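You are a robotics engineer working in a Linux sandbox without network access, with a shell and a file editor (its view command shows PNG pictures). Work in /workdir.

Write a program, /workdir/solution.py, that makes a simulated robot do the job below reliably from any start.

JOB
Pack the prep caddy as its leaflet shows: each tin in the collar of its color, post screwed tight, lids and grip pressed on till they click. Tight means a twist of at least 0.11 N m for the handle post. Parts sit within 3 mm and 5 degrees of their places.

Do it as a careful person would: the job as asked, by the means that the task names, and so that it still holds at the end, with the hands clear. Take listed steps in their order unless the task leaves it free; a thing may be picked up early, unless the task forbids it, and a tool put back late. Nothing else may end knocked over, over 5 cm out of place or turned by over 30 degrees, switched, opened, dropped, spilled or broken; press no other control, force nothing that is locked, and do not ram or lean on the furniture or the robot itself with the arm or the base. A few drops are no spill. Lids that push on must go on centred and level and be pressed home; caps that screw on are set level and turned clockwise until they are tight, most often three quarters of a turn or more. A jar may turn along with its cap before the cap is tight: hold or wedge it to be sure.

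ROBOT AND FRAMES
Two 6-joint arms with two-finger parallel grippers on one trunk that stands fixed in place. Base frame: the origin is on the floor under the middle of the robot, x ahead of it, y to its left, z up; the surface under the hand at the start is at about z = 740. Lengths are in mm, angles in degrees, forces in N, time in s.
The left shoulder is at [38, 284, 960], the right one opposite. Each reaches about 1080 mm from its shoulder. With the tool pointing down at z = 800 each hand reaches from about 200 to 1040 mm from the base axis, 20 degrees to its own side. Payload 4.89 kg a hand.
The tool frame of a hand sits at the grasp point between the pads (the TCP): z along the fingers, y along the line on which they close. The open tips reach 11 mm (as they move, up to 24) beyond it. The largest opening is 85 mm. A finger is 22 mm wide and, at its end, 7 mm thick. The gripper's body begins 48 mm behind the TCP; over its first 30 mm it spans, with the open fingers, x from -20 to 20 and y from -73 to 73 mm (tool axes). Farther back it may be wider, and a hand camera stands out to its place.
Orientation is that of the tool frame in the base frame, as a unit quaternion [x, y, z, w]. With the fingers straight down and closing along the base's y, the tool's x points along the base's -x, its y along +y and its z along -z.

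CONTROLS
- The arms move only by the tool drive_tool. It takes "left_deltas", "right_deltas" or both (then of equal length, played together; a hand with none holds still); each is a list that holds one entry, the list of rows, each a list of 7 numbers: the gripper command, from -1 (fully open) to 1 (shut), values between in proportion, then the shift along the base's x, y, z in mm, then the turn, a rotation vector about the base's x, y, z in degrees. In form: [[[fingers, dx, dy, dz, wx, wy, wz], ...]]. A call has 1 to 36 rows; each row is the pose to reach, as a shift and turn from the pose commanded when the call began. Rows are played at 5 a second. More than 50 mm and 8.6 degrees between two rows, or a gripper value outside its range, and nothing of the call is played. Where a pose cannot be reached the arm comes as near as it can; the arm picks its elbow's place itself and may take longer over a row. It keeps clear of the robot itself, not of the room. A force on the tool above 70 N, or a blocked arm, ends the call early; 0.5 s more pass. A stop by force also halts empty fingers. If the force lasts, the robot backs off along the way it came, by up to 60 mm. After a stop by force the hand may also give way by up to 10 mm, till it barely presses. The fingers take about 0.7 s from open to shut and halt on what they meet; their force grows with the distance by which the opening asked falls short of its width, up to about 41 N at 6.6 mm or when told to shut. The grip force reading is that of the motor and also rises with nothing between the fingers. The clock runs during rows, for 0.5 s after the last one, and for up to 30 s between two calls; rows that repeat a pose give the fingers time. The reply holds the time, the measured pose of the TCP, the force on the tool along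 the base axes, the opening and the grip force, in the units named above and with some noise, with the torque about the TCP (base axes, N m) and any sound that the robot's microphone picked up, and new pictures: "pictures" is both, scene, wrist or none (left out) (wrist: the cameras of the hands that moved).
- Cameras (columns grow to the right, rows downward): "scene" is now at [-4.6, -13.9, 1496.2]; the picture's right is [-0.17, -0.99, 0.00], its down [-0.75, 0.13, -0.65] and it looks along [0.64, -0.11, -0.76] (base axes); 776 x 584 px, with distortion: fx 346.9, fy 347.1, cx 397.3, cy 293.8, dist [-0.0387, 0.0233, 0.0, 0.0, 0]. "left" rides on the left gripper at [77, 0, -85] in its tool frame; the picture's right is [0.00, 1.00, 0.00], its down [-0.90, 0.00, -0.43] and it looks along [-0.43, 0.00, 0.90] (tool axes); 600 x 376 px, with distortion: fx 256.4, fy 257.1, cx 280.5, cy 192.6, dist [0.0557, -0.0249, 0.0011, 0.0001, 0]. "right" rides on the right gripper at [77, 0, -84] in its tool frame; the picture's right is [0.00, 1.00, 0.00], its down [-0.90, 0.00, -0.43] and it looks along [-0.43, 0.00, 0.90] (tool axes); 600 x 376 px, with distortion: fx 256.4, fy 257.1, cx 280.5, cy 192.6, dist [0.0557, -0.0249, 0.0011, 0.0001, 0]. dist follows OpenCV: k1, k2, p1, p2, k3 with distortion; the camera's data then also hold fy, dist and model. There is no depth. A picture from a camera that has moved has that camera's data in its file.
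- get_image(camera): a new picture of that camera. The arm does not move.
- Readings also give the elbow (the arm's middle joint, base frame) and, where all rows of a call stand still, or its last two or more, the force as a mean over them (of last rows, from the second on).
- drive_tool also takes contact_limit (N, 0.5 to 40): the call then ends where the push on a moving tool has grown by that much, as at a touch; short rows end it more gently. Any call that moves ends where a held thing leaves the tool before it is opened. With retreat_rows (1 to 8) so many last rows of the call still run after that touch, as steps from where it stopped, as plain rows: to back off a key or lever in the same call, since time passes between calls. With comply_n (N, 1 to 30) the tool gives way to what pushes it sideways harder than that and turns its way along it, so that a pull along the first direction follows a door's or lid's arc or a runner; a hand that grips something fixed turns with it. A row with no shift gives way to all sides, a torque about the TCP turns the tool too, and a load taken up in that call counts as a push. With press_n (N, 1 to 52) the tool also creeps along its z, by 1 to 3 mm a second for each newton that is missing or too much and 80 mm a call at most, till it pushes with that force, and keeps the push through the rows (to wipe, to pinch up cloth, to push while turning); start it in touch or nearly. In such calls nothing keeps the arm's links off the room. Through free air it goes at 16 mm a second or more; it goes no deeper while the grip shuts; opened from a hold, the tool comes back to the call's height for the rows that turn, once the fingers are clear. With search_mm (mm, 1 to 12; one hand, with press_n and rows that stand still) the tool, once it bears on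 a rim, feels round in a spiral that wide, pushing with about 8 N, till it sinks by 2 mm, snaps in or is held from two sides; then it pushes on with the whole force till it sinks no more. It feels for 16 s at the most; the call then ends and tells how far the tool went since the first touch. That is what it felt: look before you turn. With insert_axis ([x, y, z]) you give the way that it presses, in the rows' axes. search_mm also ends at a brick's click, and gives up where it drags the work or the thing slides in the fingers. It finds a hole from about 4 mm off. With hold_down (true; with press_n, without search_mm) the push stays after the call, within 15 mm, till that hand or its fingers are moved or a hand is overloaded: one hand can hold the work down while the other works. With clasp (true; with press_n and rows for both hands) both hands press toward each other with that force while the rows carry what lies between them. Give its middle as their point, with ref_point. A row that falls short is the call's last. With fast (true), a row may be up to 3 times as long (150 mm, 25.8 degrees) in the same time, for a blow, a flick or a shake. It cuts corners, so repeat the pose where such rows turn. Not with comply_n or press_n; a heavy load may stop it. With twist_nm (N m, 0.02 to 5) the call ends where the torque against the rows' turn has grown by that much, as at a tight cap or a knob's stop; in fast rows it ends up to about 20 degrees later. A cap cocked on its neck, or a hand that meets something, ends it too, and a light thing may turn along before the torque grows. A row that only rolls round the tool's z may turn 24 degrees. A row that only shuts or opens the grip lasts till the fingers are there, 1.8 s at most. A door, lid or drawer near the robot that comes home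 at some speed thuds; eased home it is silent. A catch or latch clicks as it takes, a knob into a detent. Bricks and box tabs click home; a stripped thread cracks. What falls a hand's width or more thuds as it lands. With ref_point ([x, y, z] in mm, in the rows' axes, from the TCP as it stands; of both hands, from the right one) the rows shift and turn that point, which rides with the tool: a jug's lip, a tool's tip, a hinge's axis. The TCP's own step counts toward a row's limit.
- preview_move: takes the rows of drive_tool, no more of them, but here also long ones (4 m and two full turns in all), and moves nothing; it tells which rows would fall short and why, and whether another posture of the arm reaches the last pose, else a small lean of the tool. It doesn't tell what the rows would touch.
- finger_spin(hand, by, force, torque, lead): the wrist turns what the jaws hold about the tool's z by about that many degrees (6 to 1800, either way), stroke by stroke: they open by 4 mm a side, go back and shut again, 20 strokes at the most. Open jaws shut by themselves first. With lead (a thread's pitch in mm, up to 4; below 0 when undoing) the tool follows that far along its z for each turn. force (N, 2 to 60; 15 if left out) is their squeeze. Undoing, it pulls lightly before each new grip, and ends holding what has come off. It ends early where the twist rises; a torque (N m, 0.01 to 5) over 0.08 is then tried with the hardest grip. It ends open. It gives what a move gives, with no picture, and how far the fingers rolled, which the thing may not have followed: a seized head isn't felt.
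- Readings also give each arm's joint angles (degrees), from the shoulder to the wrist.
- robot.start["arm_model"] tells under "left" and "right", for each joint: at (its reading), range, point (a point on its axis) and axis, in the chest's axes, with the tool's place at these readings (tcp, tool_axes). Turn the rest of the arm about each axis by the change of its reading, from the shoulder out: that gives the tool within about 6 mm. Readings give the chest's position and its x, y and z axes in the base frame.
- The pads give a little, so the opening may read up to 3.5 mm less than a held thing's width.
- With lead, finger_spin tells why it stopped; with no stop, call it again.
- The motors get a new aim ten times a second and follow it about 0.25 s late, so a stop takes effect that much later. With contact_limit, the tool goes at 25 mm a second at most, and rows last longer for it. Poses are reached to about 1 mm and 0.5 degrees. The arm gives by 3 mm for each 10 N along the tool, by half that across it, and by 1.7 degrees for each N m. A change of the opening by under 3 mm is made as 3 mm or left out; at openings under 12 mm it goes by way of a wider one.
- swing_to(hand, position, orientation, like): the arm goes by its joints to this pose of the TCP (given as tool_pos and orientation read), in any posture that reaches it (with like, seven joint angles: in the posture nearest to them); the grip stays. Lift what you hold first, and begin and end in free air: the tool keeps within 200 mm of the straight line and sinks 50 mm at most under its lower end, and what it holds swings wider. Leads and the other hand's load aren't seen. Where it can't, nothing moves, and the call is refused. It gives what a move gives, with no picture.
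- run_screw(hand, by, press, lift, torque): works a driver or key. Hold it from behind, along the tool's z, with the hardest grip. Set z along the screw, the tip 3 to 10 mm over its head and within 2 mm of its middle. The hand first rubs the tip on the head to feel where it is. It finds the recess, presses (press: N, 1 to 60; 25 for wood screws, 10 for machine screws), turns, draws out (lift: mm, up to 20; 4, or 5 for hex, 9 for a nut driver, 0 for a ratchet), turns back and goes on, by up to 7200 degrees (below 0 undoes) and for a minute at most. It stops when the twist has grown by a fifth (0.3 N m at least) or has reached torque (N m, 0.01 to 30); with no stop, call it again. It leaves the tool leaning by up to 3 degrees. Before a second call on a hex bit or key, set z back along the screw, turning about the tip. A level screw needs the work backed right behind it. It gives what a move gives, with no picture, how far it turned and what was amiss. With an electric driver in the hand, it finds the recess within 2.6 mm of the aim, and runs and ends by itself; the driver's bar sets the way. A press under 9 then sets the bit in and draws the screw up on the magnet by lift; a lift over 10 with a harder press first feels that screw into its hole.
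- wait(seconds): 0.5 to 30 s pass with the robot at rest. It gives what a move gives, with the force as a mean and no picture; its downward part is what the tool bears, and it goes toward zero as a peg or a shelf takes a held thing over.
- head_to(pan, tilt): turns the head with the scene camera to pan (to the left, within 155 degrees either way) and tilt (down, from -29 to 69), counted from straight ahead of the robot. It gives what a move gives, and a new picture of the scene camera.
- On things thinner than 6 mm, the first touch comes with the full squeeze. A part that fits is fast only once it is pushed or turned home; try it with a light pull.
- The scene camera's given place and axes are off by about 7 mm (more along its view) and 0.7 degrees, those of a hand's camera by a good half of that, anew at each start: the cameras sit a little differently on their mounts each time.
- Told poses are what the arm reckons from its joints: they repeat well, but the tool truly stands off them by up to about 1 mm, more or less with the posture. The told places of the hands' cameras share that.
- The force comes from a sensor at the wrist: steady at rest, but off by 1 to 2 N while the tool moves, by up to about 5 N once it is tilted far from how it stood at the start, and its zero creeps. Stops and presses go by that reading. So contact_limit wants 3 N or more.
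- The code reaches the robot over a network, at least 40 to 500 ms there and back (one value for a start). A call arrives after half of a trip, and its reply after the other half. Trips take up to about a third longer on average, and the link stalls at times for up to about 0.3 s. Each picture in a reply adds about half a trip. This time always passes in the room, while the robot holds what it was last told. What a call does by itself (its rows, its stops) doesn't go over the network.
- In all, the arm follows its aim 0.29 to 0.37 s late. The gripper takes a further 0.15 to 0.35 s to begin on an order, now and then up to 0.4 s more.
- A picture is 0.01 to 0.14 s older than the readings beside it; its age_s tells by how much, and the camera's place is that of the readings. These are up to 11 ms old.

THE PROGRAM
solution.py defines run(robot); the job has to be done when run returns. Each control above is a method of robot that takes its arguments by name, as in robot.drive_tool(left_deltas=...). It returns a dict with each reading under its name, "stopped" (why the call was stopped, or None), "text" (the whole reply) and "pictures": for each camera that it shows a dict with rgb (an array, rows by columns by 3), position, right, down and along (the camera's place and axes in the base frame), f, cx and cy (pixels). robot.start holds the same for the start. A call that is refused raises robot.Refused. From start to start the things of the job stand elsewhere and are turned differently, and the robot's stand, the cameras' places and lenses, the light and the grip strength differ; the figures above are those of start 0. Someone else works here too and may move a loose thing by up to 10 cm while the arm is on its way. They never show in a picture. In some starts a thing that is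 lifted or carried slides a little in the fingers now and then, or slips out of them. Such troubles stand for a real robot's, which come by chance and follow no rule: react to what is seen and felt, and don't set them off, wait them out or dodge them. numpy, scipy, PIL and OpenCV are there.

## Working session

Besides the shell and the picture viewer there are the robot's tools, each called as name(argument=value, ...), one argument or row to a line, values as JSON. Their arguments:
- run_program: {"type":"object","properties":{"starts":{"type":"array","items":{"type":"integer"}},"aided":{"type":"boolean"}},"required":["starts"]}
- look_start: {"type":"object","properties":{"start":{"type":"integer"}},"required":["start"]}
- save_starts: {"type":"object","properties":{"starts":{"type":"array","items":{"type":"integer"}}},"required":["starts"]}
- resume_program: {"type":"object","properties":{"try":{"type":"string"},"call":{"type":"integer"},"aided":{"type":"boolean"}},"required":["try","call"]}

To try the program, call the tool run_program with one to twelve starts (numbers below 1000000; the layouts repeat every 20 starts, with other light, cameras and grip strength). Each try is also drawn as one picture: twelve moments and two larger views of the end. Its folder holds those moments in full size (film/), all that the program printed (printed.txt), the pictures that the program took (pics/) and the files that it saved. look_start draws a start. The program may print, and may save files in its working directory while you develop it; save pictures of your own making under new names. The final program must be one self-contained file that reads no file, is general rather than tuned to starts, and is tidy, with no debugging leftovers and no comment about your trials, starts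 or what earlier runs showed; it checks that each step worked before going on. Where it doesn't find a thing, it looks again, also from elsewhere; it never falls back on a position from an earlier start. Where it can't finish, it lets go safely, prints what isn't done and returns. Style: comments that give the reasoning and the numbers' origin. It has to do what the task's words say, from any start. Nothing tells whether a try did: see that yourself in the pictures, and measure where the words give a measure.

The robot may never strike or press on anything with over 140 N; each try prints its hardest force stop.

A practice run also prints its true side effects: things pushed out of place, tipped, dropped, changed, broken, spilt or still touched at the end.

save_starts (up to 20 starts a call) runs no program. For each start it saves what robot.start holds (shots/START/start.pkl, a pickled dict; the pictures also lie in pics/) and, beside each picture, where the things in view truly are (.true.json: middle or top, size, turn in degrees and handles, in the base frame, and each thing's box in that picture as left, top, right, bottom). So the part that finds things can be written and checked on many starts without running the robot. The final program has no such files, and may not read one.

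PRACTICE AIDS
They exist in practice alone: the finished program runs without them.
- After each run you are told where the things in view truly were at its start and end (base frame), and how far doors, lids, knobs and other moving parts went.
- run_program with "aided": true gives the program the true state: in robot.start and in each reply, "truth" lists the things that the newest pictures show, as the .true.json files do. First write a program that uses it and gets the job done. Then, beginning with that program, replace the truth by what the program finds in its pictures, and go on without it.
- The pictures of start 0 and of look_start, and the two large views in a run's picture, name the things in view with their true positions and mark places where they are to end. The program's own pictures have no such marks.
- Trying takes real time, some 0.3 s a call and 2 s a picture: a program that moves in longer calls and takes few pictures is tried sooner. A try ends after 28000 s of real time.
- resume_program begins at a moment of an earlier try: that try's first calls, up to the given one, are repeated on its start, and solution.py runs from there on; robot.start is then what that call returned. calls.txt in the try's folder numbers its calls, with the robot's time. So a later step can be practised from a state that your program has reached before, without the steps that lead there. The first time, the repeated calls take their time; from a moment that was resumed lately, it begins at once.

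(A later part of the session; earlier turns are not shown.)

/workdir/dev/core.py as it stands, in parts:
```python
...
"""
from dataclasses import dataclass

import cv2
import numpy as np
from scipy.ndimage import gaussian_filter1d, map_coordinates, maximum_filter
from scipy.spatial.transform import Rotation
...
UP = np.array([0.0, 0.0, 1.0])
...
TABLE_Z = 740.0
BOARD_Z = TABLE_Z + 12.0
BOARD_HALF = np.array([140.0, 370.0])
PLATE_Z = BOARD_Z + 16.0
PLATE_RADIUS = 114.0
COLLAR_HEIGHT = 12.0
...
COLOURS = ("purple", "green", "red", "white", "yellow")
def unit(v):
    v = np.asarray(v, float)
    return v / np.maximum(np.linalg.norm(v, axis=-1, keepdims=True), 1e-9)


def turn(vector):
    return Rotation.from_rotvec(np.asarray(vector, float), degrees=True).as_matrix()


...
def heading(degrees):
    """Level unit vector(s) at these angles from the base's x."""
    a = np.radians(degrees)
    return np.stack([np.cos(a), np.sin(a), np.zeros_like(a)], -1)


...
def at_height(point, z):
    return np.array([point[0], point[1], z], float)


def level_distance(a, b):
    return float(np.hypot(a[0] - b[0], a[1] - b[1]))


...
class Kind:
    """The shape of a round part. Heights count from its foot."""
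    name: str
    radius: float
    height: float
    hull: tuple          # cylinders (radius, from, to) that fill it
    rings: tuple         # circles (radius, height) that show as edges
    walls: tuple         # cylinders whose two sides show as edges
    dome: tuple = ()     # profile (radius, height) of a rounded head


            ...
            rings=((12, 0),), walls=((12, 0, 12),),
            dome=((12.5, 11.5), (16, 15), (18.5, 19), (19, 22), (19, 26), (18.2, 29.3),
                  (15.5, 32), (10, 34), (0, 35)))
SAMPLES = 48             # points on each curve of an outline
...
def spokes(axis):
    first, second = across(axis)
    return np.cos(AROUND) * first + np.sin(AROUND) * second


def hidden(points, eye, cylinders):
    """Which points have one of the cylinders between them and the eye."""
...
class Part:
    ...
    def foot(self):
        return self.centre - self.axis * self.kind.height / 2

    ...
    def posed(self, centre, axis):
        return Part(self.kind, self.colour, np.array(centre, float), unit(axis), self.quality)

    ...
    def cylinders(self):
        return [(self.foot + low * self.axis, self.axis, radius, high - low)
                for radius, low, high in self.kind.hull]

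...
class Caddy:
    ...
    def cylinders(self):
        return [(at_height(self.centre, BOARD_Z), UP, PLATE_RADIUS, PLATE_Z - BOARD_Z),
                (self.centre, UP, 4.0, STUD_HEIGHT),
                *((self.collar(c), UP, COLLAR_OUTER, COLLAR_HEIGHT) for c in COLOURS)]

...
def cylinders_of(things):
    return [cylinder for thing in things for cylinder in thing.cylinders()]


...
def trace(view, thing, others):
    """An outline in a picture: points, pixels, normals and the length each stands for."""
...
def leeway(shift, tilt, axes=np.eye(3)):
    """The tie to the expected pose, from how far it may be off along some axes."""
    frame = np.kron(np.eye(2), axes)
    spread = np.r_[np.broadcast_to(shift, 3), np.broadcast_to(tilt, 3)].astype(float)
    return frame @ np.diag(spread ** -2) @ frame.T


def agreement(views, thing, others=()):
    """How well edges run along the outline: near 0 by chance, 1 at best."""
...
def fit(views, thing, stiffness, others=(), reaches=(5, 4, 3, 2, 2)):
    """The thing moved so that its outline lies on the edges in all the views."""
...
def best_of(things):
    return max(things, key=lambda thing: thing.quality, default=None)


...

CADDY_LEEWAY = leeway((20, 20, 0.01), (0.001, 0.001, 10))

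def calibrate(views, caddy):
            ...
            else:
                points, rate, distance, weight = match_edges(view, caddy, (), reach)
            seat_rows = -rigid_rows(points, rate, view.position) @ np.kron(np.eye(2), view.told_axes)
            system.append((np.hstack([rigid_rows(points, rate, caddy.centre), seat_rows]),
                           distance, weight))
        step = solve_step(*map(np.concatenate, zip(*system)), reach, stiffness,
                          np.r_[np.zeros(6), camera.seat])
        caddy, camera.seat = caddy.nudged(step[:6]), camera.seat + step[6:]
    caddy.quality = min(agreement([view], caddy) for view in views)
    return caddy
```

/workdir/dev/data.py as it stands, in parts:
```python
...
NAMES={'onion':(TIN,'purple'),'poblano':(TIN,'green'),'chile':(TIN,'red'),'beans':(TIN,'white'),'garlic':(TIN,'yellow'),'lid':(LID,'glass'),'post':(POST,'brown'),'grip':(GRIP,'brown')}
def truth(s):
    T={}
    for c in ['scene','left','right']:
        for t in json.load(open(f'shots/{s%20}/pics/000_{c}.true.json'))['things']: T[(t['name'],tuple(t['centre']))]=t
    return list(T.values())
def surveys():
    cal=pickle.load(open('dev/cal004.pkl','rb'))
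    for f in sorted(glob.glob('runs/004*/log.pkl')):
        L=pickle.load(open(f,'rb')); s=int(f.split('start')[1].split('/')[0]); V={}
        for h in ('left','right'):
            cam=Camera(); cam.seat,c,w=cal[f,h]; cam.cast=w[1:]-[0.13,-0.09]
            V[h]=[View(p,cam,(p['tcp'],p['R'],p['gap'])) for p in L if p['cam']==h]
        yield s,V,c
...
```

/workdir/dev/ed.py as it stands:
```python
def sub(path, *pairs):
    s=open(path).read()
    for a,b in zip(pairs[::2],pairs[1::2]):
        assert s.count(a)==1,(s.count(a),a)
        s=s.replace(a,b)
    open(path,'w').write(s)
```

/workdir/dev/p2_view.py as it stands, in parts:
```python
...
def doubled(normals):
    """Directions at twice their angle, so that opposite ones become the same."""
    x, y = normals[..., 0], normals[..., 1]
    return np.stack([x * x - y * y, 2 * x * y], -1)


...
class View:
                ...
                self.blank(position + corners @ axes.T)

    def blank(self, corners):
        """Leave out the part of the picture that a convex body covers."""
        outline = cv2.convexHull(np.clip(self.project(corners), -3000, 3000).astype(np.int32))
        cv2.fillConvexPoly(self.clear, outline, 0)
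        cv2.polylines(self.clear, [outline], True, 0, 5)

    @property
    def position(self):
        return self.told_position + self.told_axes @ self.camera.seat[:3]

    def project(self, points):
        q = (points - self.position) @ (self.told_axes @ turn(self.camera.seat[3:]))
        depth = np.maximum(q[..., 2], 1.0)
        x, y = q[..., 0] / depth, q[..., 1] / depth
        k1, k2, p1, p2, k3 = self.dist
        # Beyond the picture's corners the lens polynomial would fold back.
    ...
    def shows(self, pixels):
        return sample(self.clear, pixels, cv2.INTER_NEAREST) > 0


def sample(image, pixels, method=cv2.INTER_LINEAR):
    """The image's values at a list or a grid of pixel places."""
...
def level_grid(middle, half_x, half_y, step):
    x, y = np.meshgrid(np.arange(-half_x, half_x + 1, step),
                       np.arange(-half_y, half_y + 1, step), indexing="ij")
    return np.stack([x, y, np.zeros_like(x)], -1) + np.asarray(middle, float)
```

```bash
cd /workdir && python3 - <<'E'
import sys; sys.path.insert(0,'dev')
from ed import sub
s=open('dev/p3_fit.py').read()
a=s.index('    dome: tuple'); b=s.index('            dome=((12.5')
s=s[:a]+'''    coat: tuple          # circles on which the part has its colour
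    dome: tuple = ()     # profile (radius, height) of a rounded head


TIN = Kind("tin", 24.0, 46.0, hull=((23.9, 0, 46),),
           rings=((23.2, 46), (24.05, 33.8), (24.1, 16.1), (23.8, 0.7)),
           walls=((23.9, 0, 46),), coat=((8, 46), (16, 46), (24, 21), (24, 29)))
LID = Kind("lid", 27.0, 12.0, hull=((26.7, 0, 12),),
           rings=((20.3, 12), (26.8, 11.8), (26.7, 0)), walls=((26.7, 0, 12),),
           coat=((7, 12), (14, 12), (7, 0)))
POST = Kind("post", 11.3, 109.0, hull=((11.2, 0, 97.6), (4.4, 97.6, 109)),
            rings=((4.2, 108.9), (11.2, 97.6), (11.35, 16.1), (11.2, 0.1)),
            walls=((11.2, 0, 49), (11.2, 49, 97), (4.7, 98, 109)),
            coat=((11.2, 30), (11.2, 55), (11.2, 80)))
GRIP = Kind("grip", 19.0, 35.0, hull=((12.2, 0, 17), (18.5, 17, 32)),
            rings=((12.2, 0.1),), walls=((12.2, 0, 12),), coat=((9, 34), (19, 24), (12.2, 6)),
'''+s[b:]
open('dev/p3_fit.py','w').write(s)
sub('dev/p2_view.py','''    @property
    def position(self):''','''    @cached_property
    def coarse_grain(self):
        """Blurred edges and the clear area, for poses that are only roughly right."""
        clear = self.clear.astype(np.float32)[..., None]
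        return cv2.GaussianBlur(np.dstack([self.grain * clear, clear]), (0, 0), 1.5)

    @cached_property
    def speckle(self):
        """Edges of mixed directions: near 0 on all but the diced food."""
        edges = cv2.GaussianBlur(np.linalg.norm(self.grain, axis=2), (0, 0), 3)
        return edges - np.linalg.norm(cv2.GaussianBlur(self.grain, (0, 0), 3), axis=2)

    @cached_property
    def neutral(self):
        return np.r_[np.median(self.tones[..., 0][self.clear > 0]), self.camera.cast]

    @property
    def position(self):''')
sub('dev/p1_base.py','from dataclasses import dataclass\n','from dataclasses import dataclass\nfrom functools import cached_property\n','gaussian_filter1d, map_coordinates, maximum_filter','gaussian_filter1d, maximum_filter')
sub('dev/p3_fit.py','''    caddy.quality = min(agreement''','''    plate = sample(views[0].tones, views[0].project(caddy.centre + 25 * spokes(UP)))
    camera.cast = np.median(plate[:, 1:], axis=0) - PLATE_TONES
    caddy.quality = min(agreement''','''CADDY_LEEWAY = leeway(''','''PLATE_TONES = (0.13, -0.09)     # the plate's wood, as a camera without a cast sees it
CADDY_LEEWAY = leeway(''')
E
cat > dev/p4_find.py <<'E'
# ---------------------------------------------------------------- finding parts

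def ramp(value, none, full):
    return np.clip((value - none) / (full - none), 0, 1)


def likeness(view, colour, pixels):
    """How much the pixels have a part's colour, 0 to 1.

    The limits lie between the part's tones and the wood's (red 0.05 to 0.25,
    blue -0.5 to -0.05).
    """
    light, red, blue = np.moveaxis(sample(view.tones, pixels) - view.neutral, -1, 0)
    if colour == "purple":
        return ramp(blue, 0.12, 0.22) * ramp(red, -0.03, 0.04)
    if colour == "green":
        return ramp(red, -0.1, -0.2) * ramp(blue, 0.06, -0.02)
    if colour == "red":
        return ramp(red, 0.28, 0.42) * ramp(blue, 0.2, 0.12) * ramp(blue, -0.8, -0.55)
    if colour == "yellow":
        band = ramp(blue, -0.55, -0.75) * ramp(red, -0.03, 0.05) * ramp(red, 0.5, 0.38)
        garlic = ramp(blue, -0.1, -0.18) * ramp(abs(red - 0.04), 0.13, 0.07)
        return np.maximum(band, garlic * ramp(sample(view.speckle, pixels), 0.1, 0.2))
    if colour == "brown":
        dark = ramp(light, -0.15, -0.3) * ramp(blue, -0.6, -0.4)
        sheen = ramp(light, 0.02, -0.08) * ramp(blue, -0.07, -0.01)
        return (np.maximum(dark, sheen) * ramp(abs(red - 0.17), 0.18, 0.13)
                * ramp(blue, 0.2, 0.12))
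    grey = ramp(abs(blue - 0.04), 0.15, 0.1) * ramp(red, 0.07, 0.02)
    if colour == "white":
        return grey * ramp(red, -0.1, -0.06) * ramp(light, -0.2, 0.0)
    if colour == "glass":
        return grey * ramp(red, -0.22, -0.16) * ramp(light, 0.0, 0.12)
    return grey


def resemblance(views, part, others=()):
    """The outline's agreement, marked down for a wrong colour or a wrong end."""
    out = spokes(part.axis)[::2]
    coat = np.vstack([part.foot + h * part.axis + r * out for r, h in part.kind.coat])
    ends = np.array([part.foot + h * part.axis + 11 * out for h in (0, part.kind.height)])
    blockers = cylinders_of([part, *others])
    colour, food = [], []
    for view in views:
        pixels = view.project(coat)
        seen = view.shows(pixels) & ~hidden(coat, view.position, blockers)
        colour += list(likeness(view, part.colour, pixels)[seen])
        facing = unit(view.position - part.centre) @ part.axis
        if part.kind is TIN and abs(facing) > 0.4:
            # A lying tin's outline is nearly the same both ways round; the food tells.
            end = ends[int(facing > 0)]
            pixels = view.project(end)
            seen = view.shows(pixels) & ~hidden(end, view.position, blockers)
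            speckled = ramp(sample(view.speckle, pixels), 0.05, 0.13)[seen]
            food += list(speckled if facing > 0 else 1 - speckled)
    colour_share = np.sum(colour) / (len(colour) + 1)
    food_share = (np.sum(food) + 5) / (len(food) + 7)
    return (agreement(views, part, others) * (0.3 + 0.7 * ramp(colour_share, 0.1, 0.5))
            * (0.7 + 0.3 * food_share))


def sweep(views, thing, shifts, others=()):
    """The thing at the one of these shifts where its outline agrees best."""
    total, seen = np.zeros(len(shifts)), 60.0
    for view in views:
        points, _, normals, length = (a[:, ::2] for a in trace(view, thing, others))
        used = length > 0.3
        grain = sample(view.coarse_grain, view.project(points[used][:, None] + shifts))
        total += np.einsum("psc,pc->s", grain[..., :2], doubled(normals[used]) * length[used, None])
        seen += length[used] @ grain[..., 2]
    score = total / seen
    thing = thing.nudged(np.r_[shifts[score.argmax()], 0, 0, 0])
    thing.quality = float(score.max())
    return thing


def resting_axes(kind):
    """The ways a part may rest: on an end, leaning on the board's edge, or lying."""
    axes = [UP, -UP]
    # The board is 12 mm thick, which leans a part by some 20 degrees.
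    leans = {TIN: (21, 90), LID: (21, 159), POST: (90,), GRIP: (80,)}[kind]
    for lean in np.radians(leans):
        count = 36 if kind is POST else int(8 + 16 * np.sin(lean) ** 4)
        axes += list(np.sin(lean) * heading(np.arange(count) * 360 / count) + np.cos(lean) * UP)
    return axes


def resting_height(kind, axis):
    """Height of a part's middle over what its lowest point rests on."""
    return kind.height / 2 * abs(axis[2]) + kind.radius * np.hypot(axis[0], axis[1])


def nearest_views(views, point, count):
    showing = [v for v in views if v.shows(v.project(point + 15 * spokes(UP)[::8])).mean() > 0.6]
    return sorted(showing, key=lambda v: np.linalg.norm(v.position - point))[:count]


def locate(views, kind, colour, spot, floors, others):
    """The best pose of a part within about 20 mm of the spot."""
    views = nearest_views(views, spot, 4)
    others = [o for o in others if level_distance(o.centre, spot) < 150]
    shifts = level_grid([0, 0, 0], 21, 21, 3).reshape(-1, 3)
    shifts = shifts[np.linalg.norm(shifts, axis=1) < 22]
    guesses = [sweep(views, Part(kind, colour, at_height(spot, floor + resting_height(kind, axis)),
                                 axis), shifts, others)
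               for axis in resting_axes(kind) for floor in floors] if views else []
    guesses = sorted(guesses, key=lambda part: -part.quality)[:5]
    guesses += [part.posed(part.centre, -part.axis) for part in guesses[:1]]
    fits = [fit(views, part, leeway((6, 6, 2), 10), others, (6, 5, 4, 3, 2, 2)) for part in guesses]
    for part in fits:
        part.quality = resemblance(views, part, others)
    return best_of(fits)


def colour_spots(views, colour, grid, count, blockers):
    """The places of a level grid that show the colour in most views."""
    total, seen = 0.0, 0.7
    for view, covered in zip(views, blockers):
        pixels = view.project(grid)
        shown = view.shows(pixels) & ~covered
        total, seen = total + likeness(view, colour, pixels) * shown, seen + shown
    share = cv2.GaussianBlur(total / seen, (0, 0), 2.5)
    peaks = (share == maximum_filter(share, 9)) & (share > 0.15)
    return grid[peaks][np.argsort(-share[peaks])[:count]]


# Outlines of real parts agree by 0.5 to 0.8, chance ones by 0.3 at most.
FOUND = 0.38


def find_parts(views, wanted, middle, half, caddy, leaflet, known):
    """The wanted parts, a list of (kind, colour), that show in an area of the table."""
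    grid = level_grid(at_height(middle, BOARD_Z + 20), *half, 4.0)
    # The collars, the leaflet's drawings and the known parts have the same colours.
    covered = [hidden(grid, v.position, cylinders_of(known) + caddy.cylinders()[1:])
               | leaflet.covers(v, grid) for v in views]
    candidates = []
    for kind, colour in dict.fromkeys(wanted):
        for spot in colour_spots(views, colour, grid, wanted.count((kind, colour)) + 2, covered):
            on_caddy = level_distance(spot, caddy.centre) < PLATE_RADIUS + 10
            floors = (BOARD_Z, PLATE_Z, PLATE_Z + COLLAR_HEIGHT) if on_caddy else (TABLE_Z, BOARD_Z)
            candidates.append(locate(views, kind, colour, spot, floors, known))
    found, wanted = [], list(wanted)
    for part in sorted(filter(None, candidates), key=lambda part: -part.quality):
        apart = all(np.linalg.norm(part.centre - other.centre) > 28 for other in found)
        if part.quality > FOUND and apart and (part.kind, part.colour) in wanted:
            wanted.remove((part.kind, part.colour))
            found.append(part)
    return found


@dataclass(eq=False)
class Panel:
    """A rectangle that shifts and turns on the table: the board's top or the leaflet."""
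    shape: np.ndarray
    centre: np.ndarray
    yaw: float = 0.0
    quality: float = 0.0

    @property
    def corners(self):
        return self.centre + self.shape @ turn([0, 0, self.yaw]).T

    def local(self, points):
        return (points - self.centre) @ turn([0, 0, self.yaw])

    def nudged(self, step):
        return Panel(self.shape, self.centre + step[:3], self.yaw + step[5])

    def outline(self, eye):
        first = self.corners[:, None]
        side = np.roll(first, -1, axis=0) - first
        points = first + np.linspace(0, 1, SAMPLES)[:, None] * side
        return points, np.broadcast_to(unit(side), points.shape), points[..., 2] < eye[2] - 50

    def covers(self, view, points):
        """Which points lie behind it, or close beside it, in a picture."""
        mask = np.zeros_like(view.clear)
        outline = np.clip(view.project(self.outline(view.position)[0]), -3000, 3000)
        outline = [outline.reshape(-1, 2).astype(np.int32)]
        cv2.polylines(cv2.fillPoly(mask, outline, 1), outline, True, 1, 9)
        return sample(mask, view.project(points), cv2.INTER_NEAREST) > 0


BOARD_SHAPE = np.array([(-1, -1, 0), (-1, 1, 0), (1, 1, 0), (1, -1, 0)]) * np.r_[BOARD_HALF, 0]
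# An A3 sheet that leans back by 27 degrees, from the middle of its foot.
LEAFLET_SHAPE = np.array([(0, -210, 0), (0, 210, 0), (135, 210, 265), (135, -210, 265)], float)


def find_board(views, caddy):
    shifts = level_grid([0, 0, 0], 105, 105, 3).reshape(-1, 3)
    guesses = [sweep(views, Panel(BOARD_SHAPE, at_height(caddy.centre, BOARD_Z), yaw), shifts)
               for yaw in (0.0, caddy.yaw)]
    return fit(views, best_of(guesses), CADDY_LEEWAY)


def find_leaflet(views, board):
    """The leaflet behind the board: grey paper inside its outline, wood outside."""
    inner = Panel(LEAFLET_SHAPE * [0.4, 0.975, 0.4] + [2.5, 0, 5], np.zeros(3))
    outer = Panel(LEAFLET_SHAPE * [0.4, 1.025, 0.4] - [5, 0, 0], np.zeros(3))
    rims = np.array([p.outline(UP)[0][[0, 1, 3], ::4].reshape(-1, 3) for p in (inner, outer)])
    places = level_grid(at_height(board.centre + [190, 0, 0], TABLE_Z), 70, 200, 5).reshape(-1, 3)
    guesses = []
    for yaw in (-6.0, -3.0, 0.0, 3.0, 6.0):
        score = 0.0
        for view in views:
            inside, outside = (view.project(places[:, None] + rim @ turn([0, 0, yaw]).T)
                               for rim in rims)
            step = likeness(view, "grey", inside) - likeness(view, "grey", outside)
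            score = score + (step * view.shows(inside) * view.shows(outside)).sum(1)
        guesses.append(Panel(LEAFLET_SHAPE, places[score.argmax()], yaw, score.max()))
    return fit(views, best_of(guesses), leeway((3, 3, 0.01), (0.001, 0.001, 2)))


E
cat > dev/tfind.py <<'E'
from data import *
for s,V,c in surveys():
    t0=time.time(); A=V['left'][6:]+V['right'][6:]
    board=find_board(A,c); leaf=find_leaflet([V[h][i] for h in V for i in (0,6,11)],board); t1=time.time()
    T=truth(s)
    print(s,'board',board.centre[:2]-c.centre[:2],round(board.yaw,1),round(board.quality,2),'leaf',leaf.centre[:2],round(leaf.yaw,1),round(leaf.quality,2),[(t['centre'],t['yaw']) for t in T if 'leaf' in t['name']],round(t1-t0,1))
    F=find_parts(V['left'][6:],[(TIN,k) for k in COLOURS],c.centre+[0,290,0],(260,260),c,leaf,[])+find_parts(V['right'][6:],[(LID,'glass')]*5+[(POST,'brown'),(GRIP,'brown')],c.centre-[0,290,0],(260,260),c,leaf,[])
    o=[]
    for t in T:
        n=t['name'].split()[-1]
        if n not in NAMES: continue
        m=[p for p in F if (p.kind,p.colour)==NAMES[n] and level_distance(p.centre,t['centre'])<25]
        o.append(f"{n} MISS" if not m else f"{n[:3]} {np.linalg.norm(m[0].centre-t['centre']):.1f}/{m[0].tilt-t['tilt']:.0f}/{m[0].quality:.2f}"+(str(m[0].axis) if t['tilt']>45 else ''))
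    print('   ',' '.join(o),round(time.time()-t1,1))
E
cat dev/p[1-4]_*.py > dev/core.py; python3 dev/tfind.py
```

```text
22 board [-0.88  1.12] 0.0 0.53 leaf [923.44 -94.83] -0.0 0.78 [] 1.1
    oni 1.6/1/0.72 pob 1.3/1/0.72 chi 1.7/1/0.72 bea 1.4/-3/0.52[0.98 0.16 0.08] gar 1.5/1/0.65 lid 1.1/137/0.69 lid 1.7/178/0.74 lid 1.6/179/0.70 lid 0.7/1/0.62 lid 1.0/179/0.75 pos 0.6/0/0.71 gri 0.8/0/0.70 12.2
23 board [-1.23  1.07] -0.1 0.56 leaf [786.07 -87.37] -0.8 0.77 [([881.0, -88.0, 873.0], -91.0)] 1.0
    oni 1.1/-0/0.70 pob 0.9/0/0.80 chi 0.4/0/0.71 bea 0.7/0/0.62 gar 0.8/0/0.66 lid 0.7/179/0.73 lid 1.2/178/0.70 lid 0.9/1/0.63 lid 0.9/179/0.72 lid 1.3/179/0.74 pos 0.9/0/0.72 gri 1.1/0/0.74 14.9
25 board [-1.43 -1.52] -0.0 0.63 leaf [772.62   5.05] 0.2 0.77 [] 0.7
    oni 1.1/1/0.65 pob 0.9/1/0.73 chi 4.7/3/0.42[ 1.   -0.   -0.03] bea 0.9/0/0.65 gar 0.8/1/0.69 lid 1.2/178/0.70 lid 0.8/180/0.71 lid 1.3/178/0.75 lid 1.0/179/0.70 lid 1.1/179/0.74 pos 0.5/0/0.70 gri 0.4/0/0.73 11.0
29 board [-1.67 -2.28] 0.1 0.58 leaf [782.04  20.48] -2.1 0.75 [([877.0, 18.0, 873.0], -92.0)] 1.1
    oni 0.9/1/0.72 pob 1.6/1/0.73 chi 0.9/0/0.71 bea 1.6/-5/0.56[ 0.99 -0.14  0.09] gar 1.3/1/0.66 lid 0.7/-1/0.61 lid 0.5/179/0.64 lid 1.3/178/0.71 lid 1.5/178/0.72 lid 1.3/179/0.74 pos 0.4/0/0.73 gri 0.8/1/0.74 14.3
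31 board [-1.66 -0.54] 0.0 0.57 leaf [783.56 -49.36] -2.1 0.73 [([878.0, -53.0, 873.0], -92.0)] 1.1
    oni 2.0/3/0.68 pob 1.4/1/0.70 chi 0.6/1/0.75 bea 0.7/0/0.47[-1.   -0.07 -0.04] gar 0.7/1/0.67 lid 1.5/178/0.67 lid 1.2/179/0.72 lid 1.3/179/0.72 lid 1.4/178/0.73 lid 1.1/180/0.74 pos 0.8/0/0.72 gri 1.1/1/0.75 12.5
32 board [-1.14 -2.9 ] -0.0 0.54 leaf [872.94   4.85] 0.0 0.77 [([968.0, 5.0, 873.0], -90.0)] 0.9
    oni 0.7/-1/0.67 pob 2.1/1/0.77 chi 1.4/1/0.74 bea 2.1/1/0.53[ 0.01  1.   -0.06] gar 1.0/0/0.65 lid 1.0/178/0.69 lid 0.4/138/0.70 lid 1.1/178/0.73 lid 0.9/179/0.72 lid 0.7/179/0.71 pos 0.4/0/0.70 gri 0.6/0/0.71 13.3
34 board [-1.93 -2.73] 0.0 0.54 leaf [937.08 -20.84] -0.0 0.79 [] 1.1
    oni 0.3/0/0.71 pob 1.0/0/0.79 chi 1.2/-2/0.74 bea 0.5/0/0.69 gar 0.7/1/0.68 lid 1.3/178/0.71 lid 0.9/179/0.74 lid 1.2/179/0.72 lid 0.9/-0/0.65 lid 1.0/0/0.62 pos 1.0/0/0.73 gri 1.1/1/0.73 11.4
36 board [-1.22  1.32] 179.9 0.59 leaf [932.86  36.85] 1.2 0.78 [] 1.0
    oni 0.5/0/0.73 pob 0.8/0/0.81 chi 0.6/-1/0.76 bea 0.7/1/0.65 gar 1.4/0/0.69 lid 0.9/179/0.70 lid 0.7/179/0.71 lid 1.0/177/0.72 lid 1.1/179/0.76 lid 1.2/0/0.61 post MISS gri 0.6/1/0.75 11.7
```

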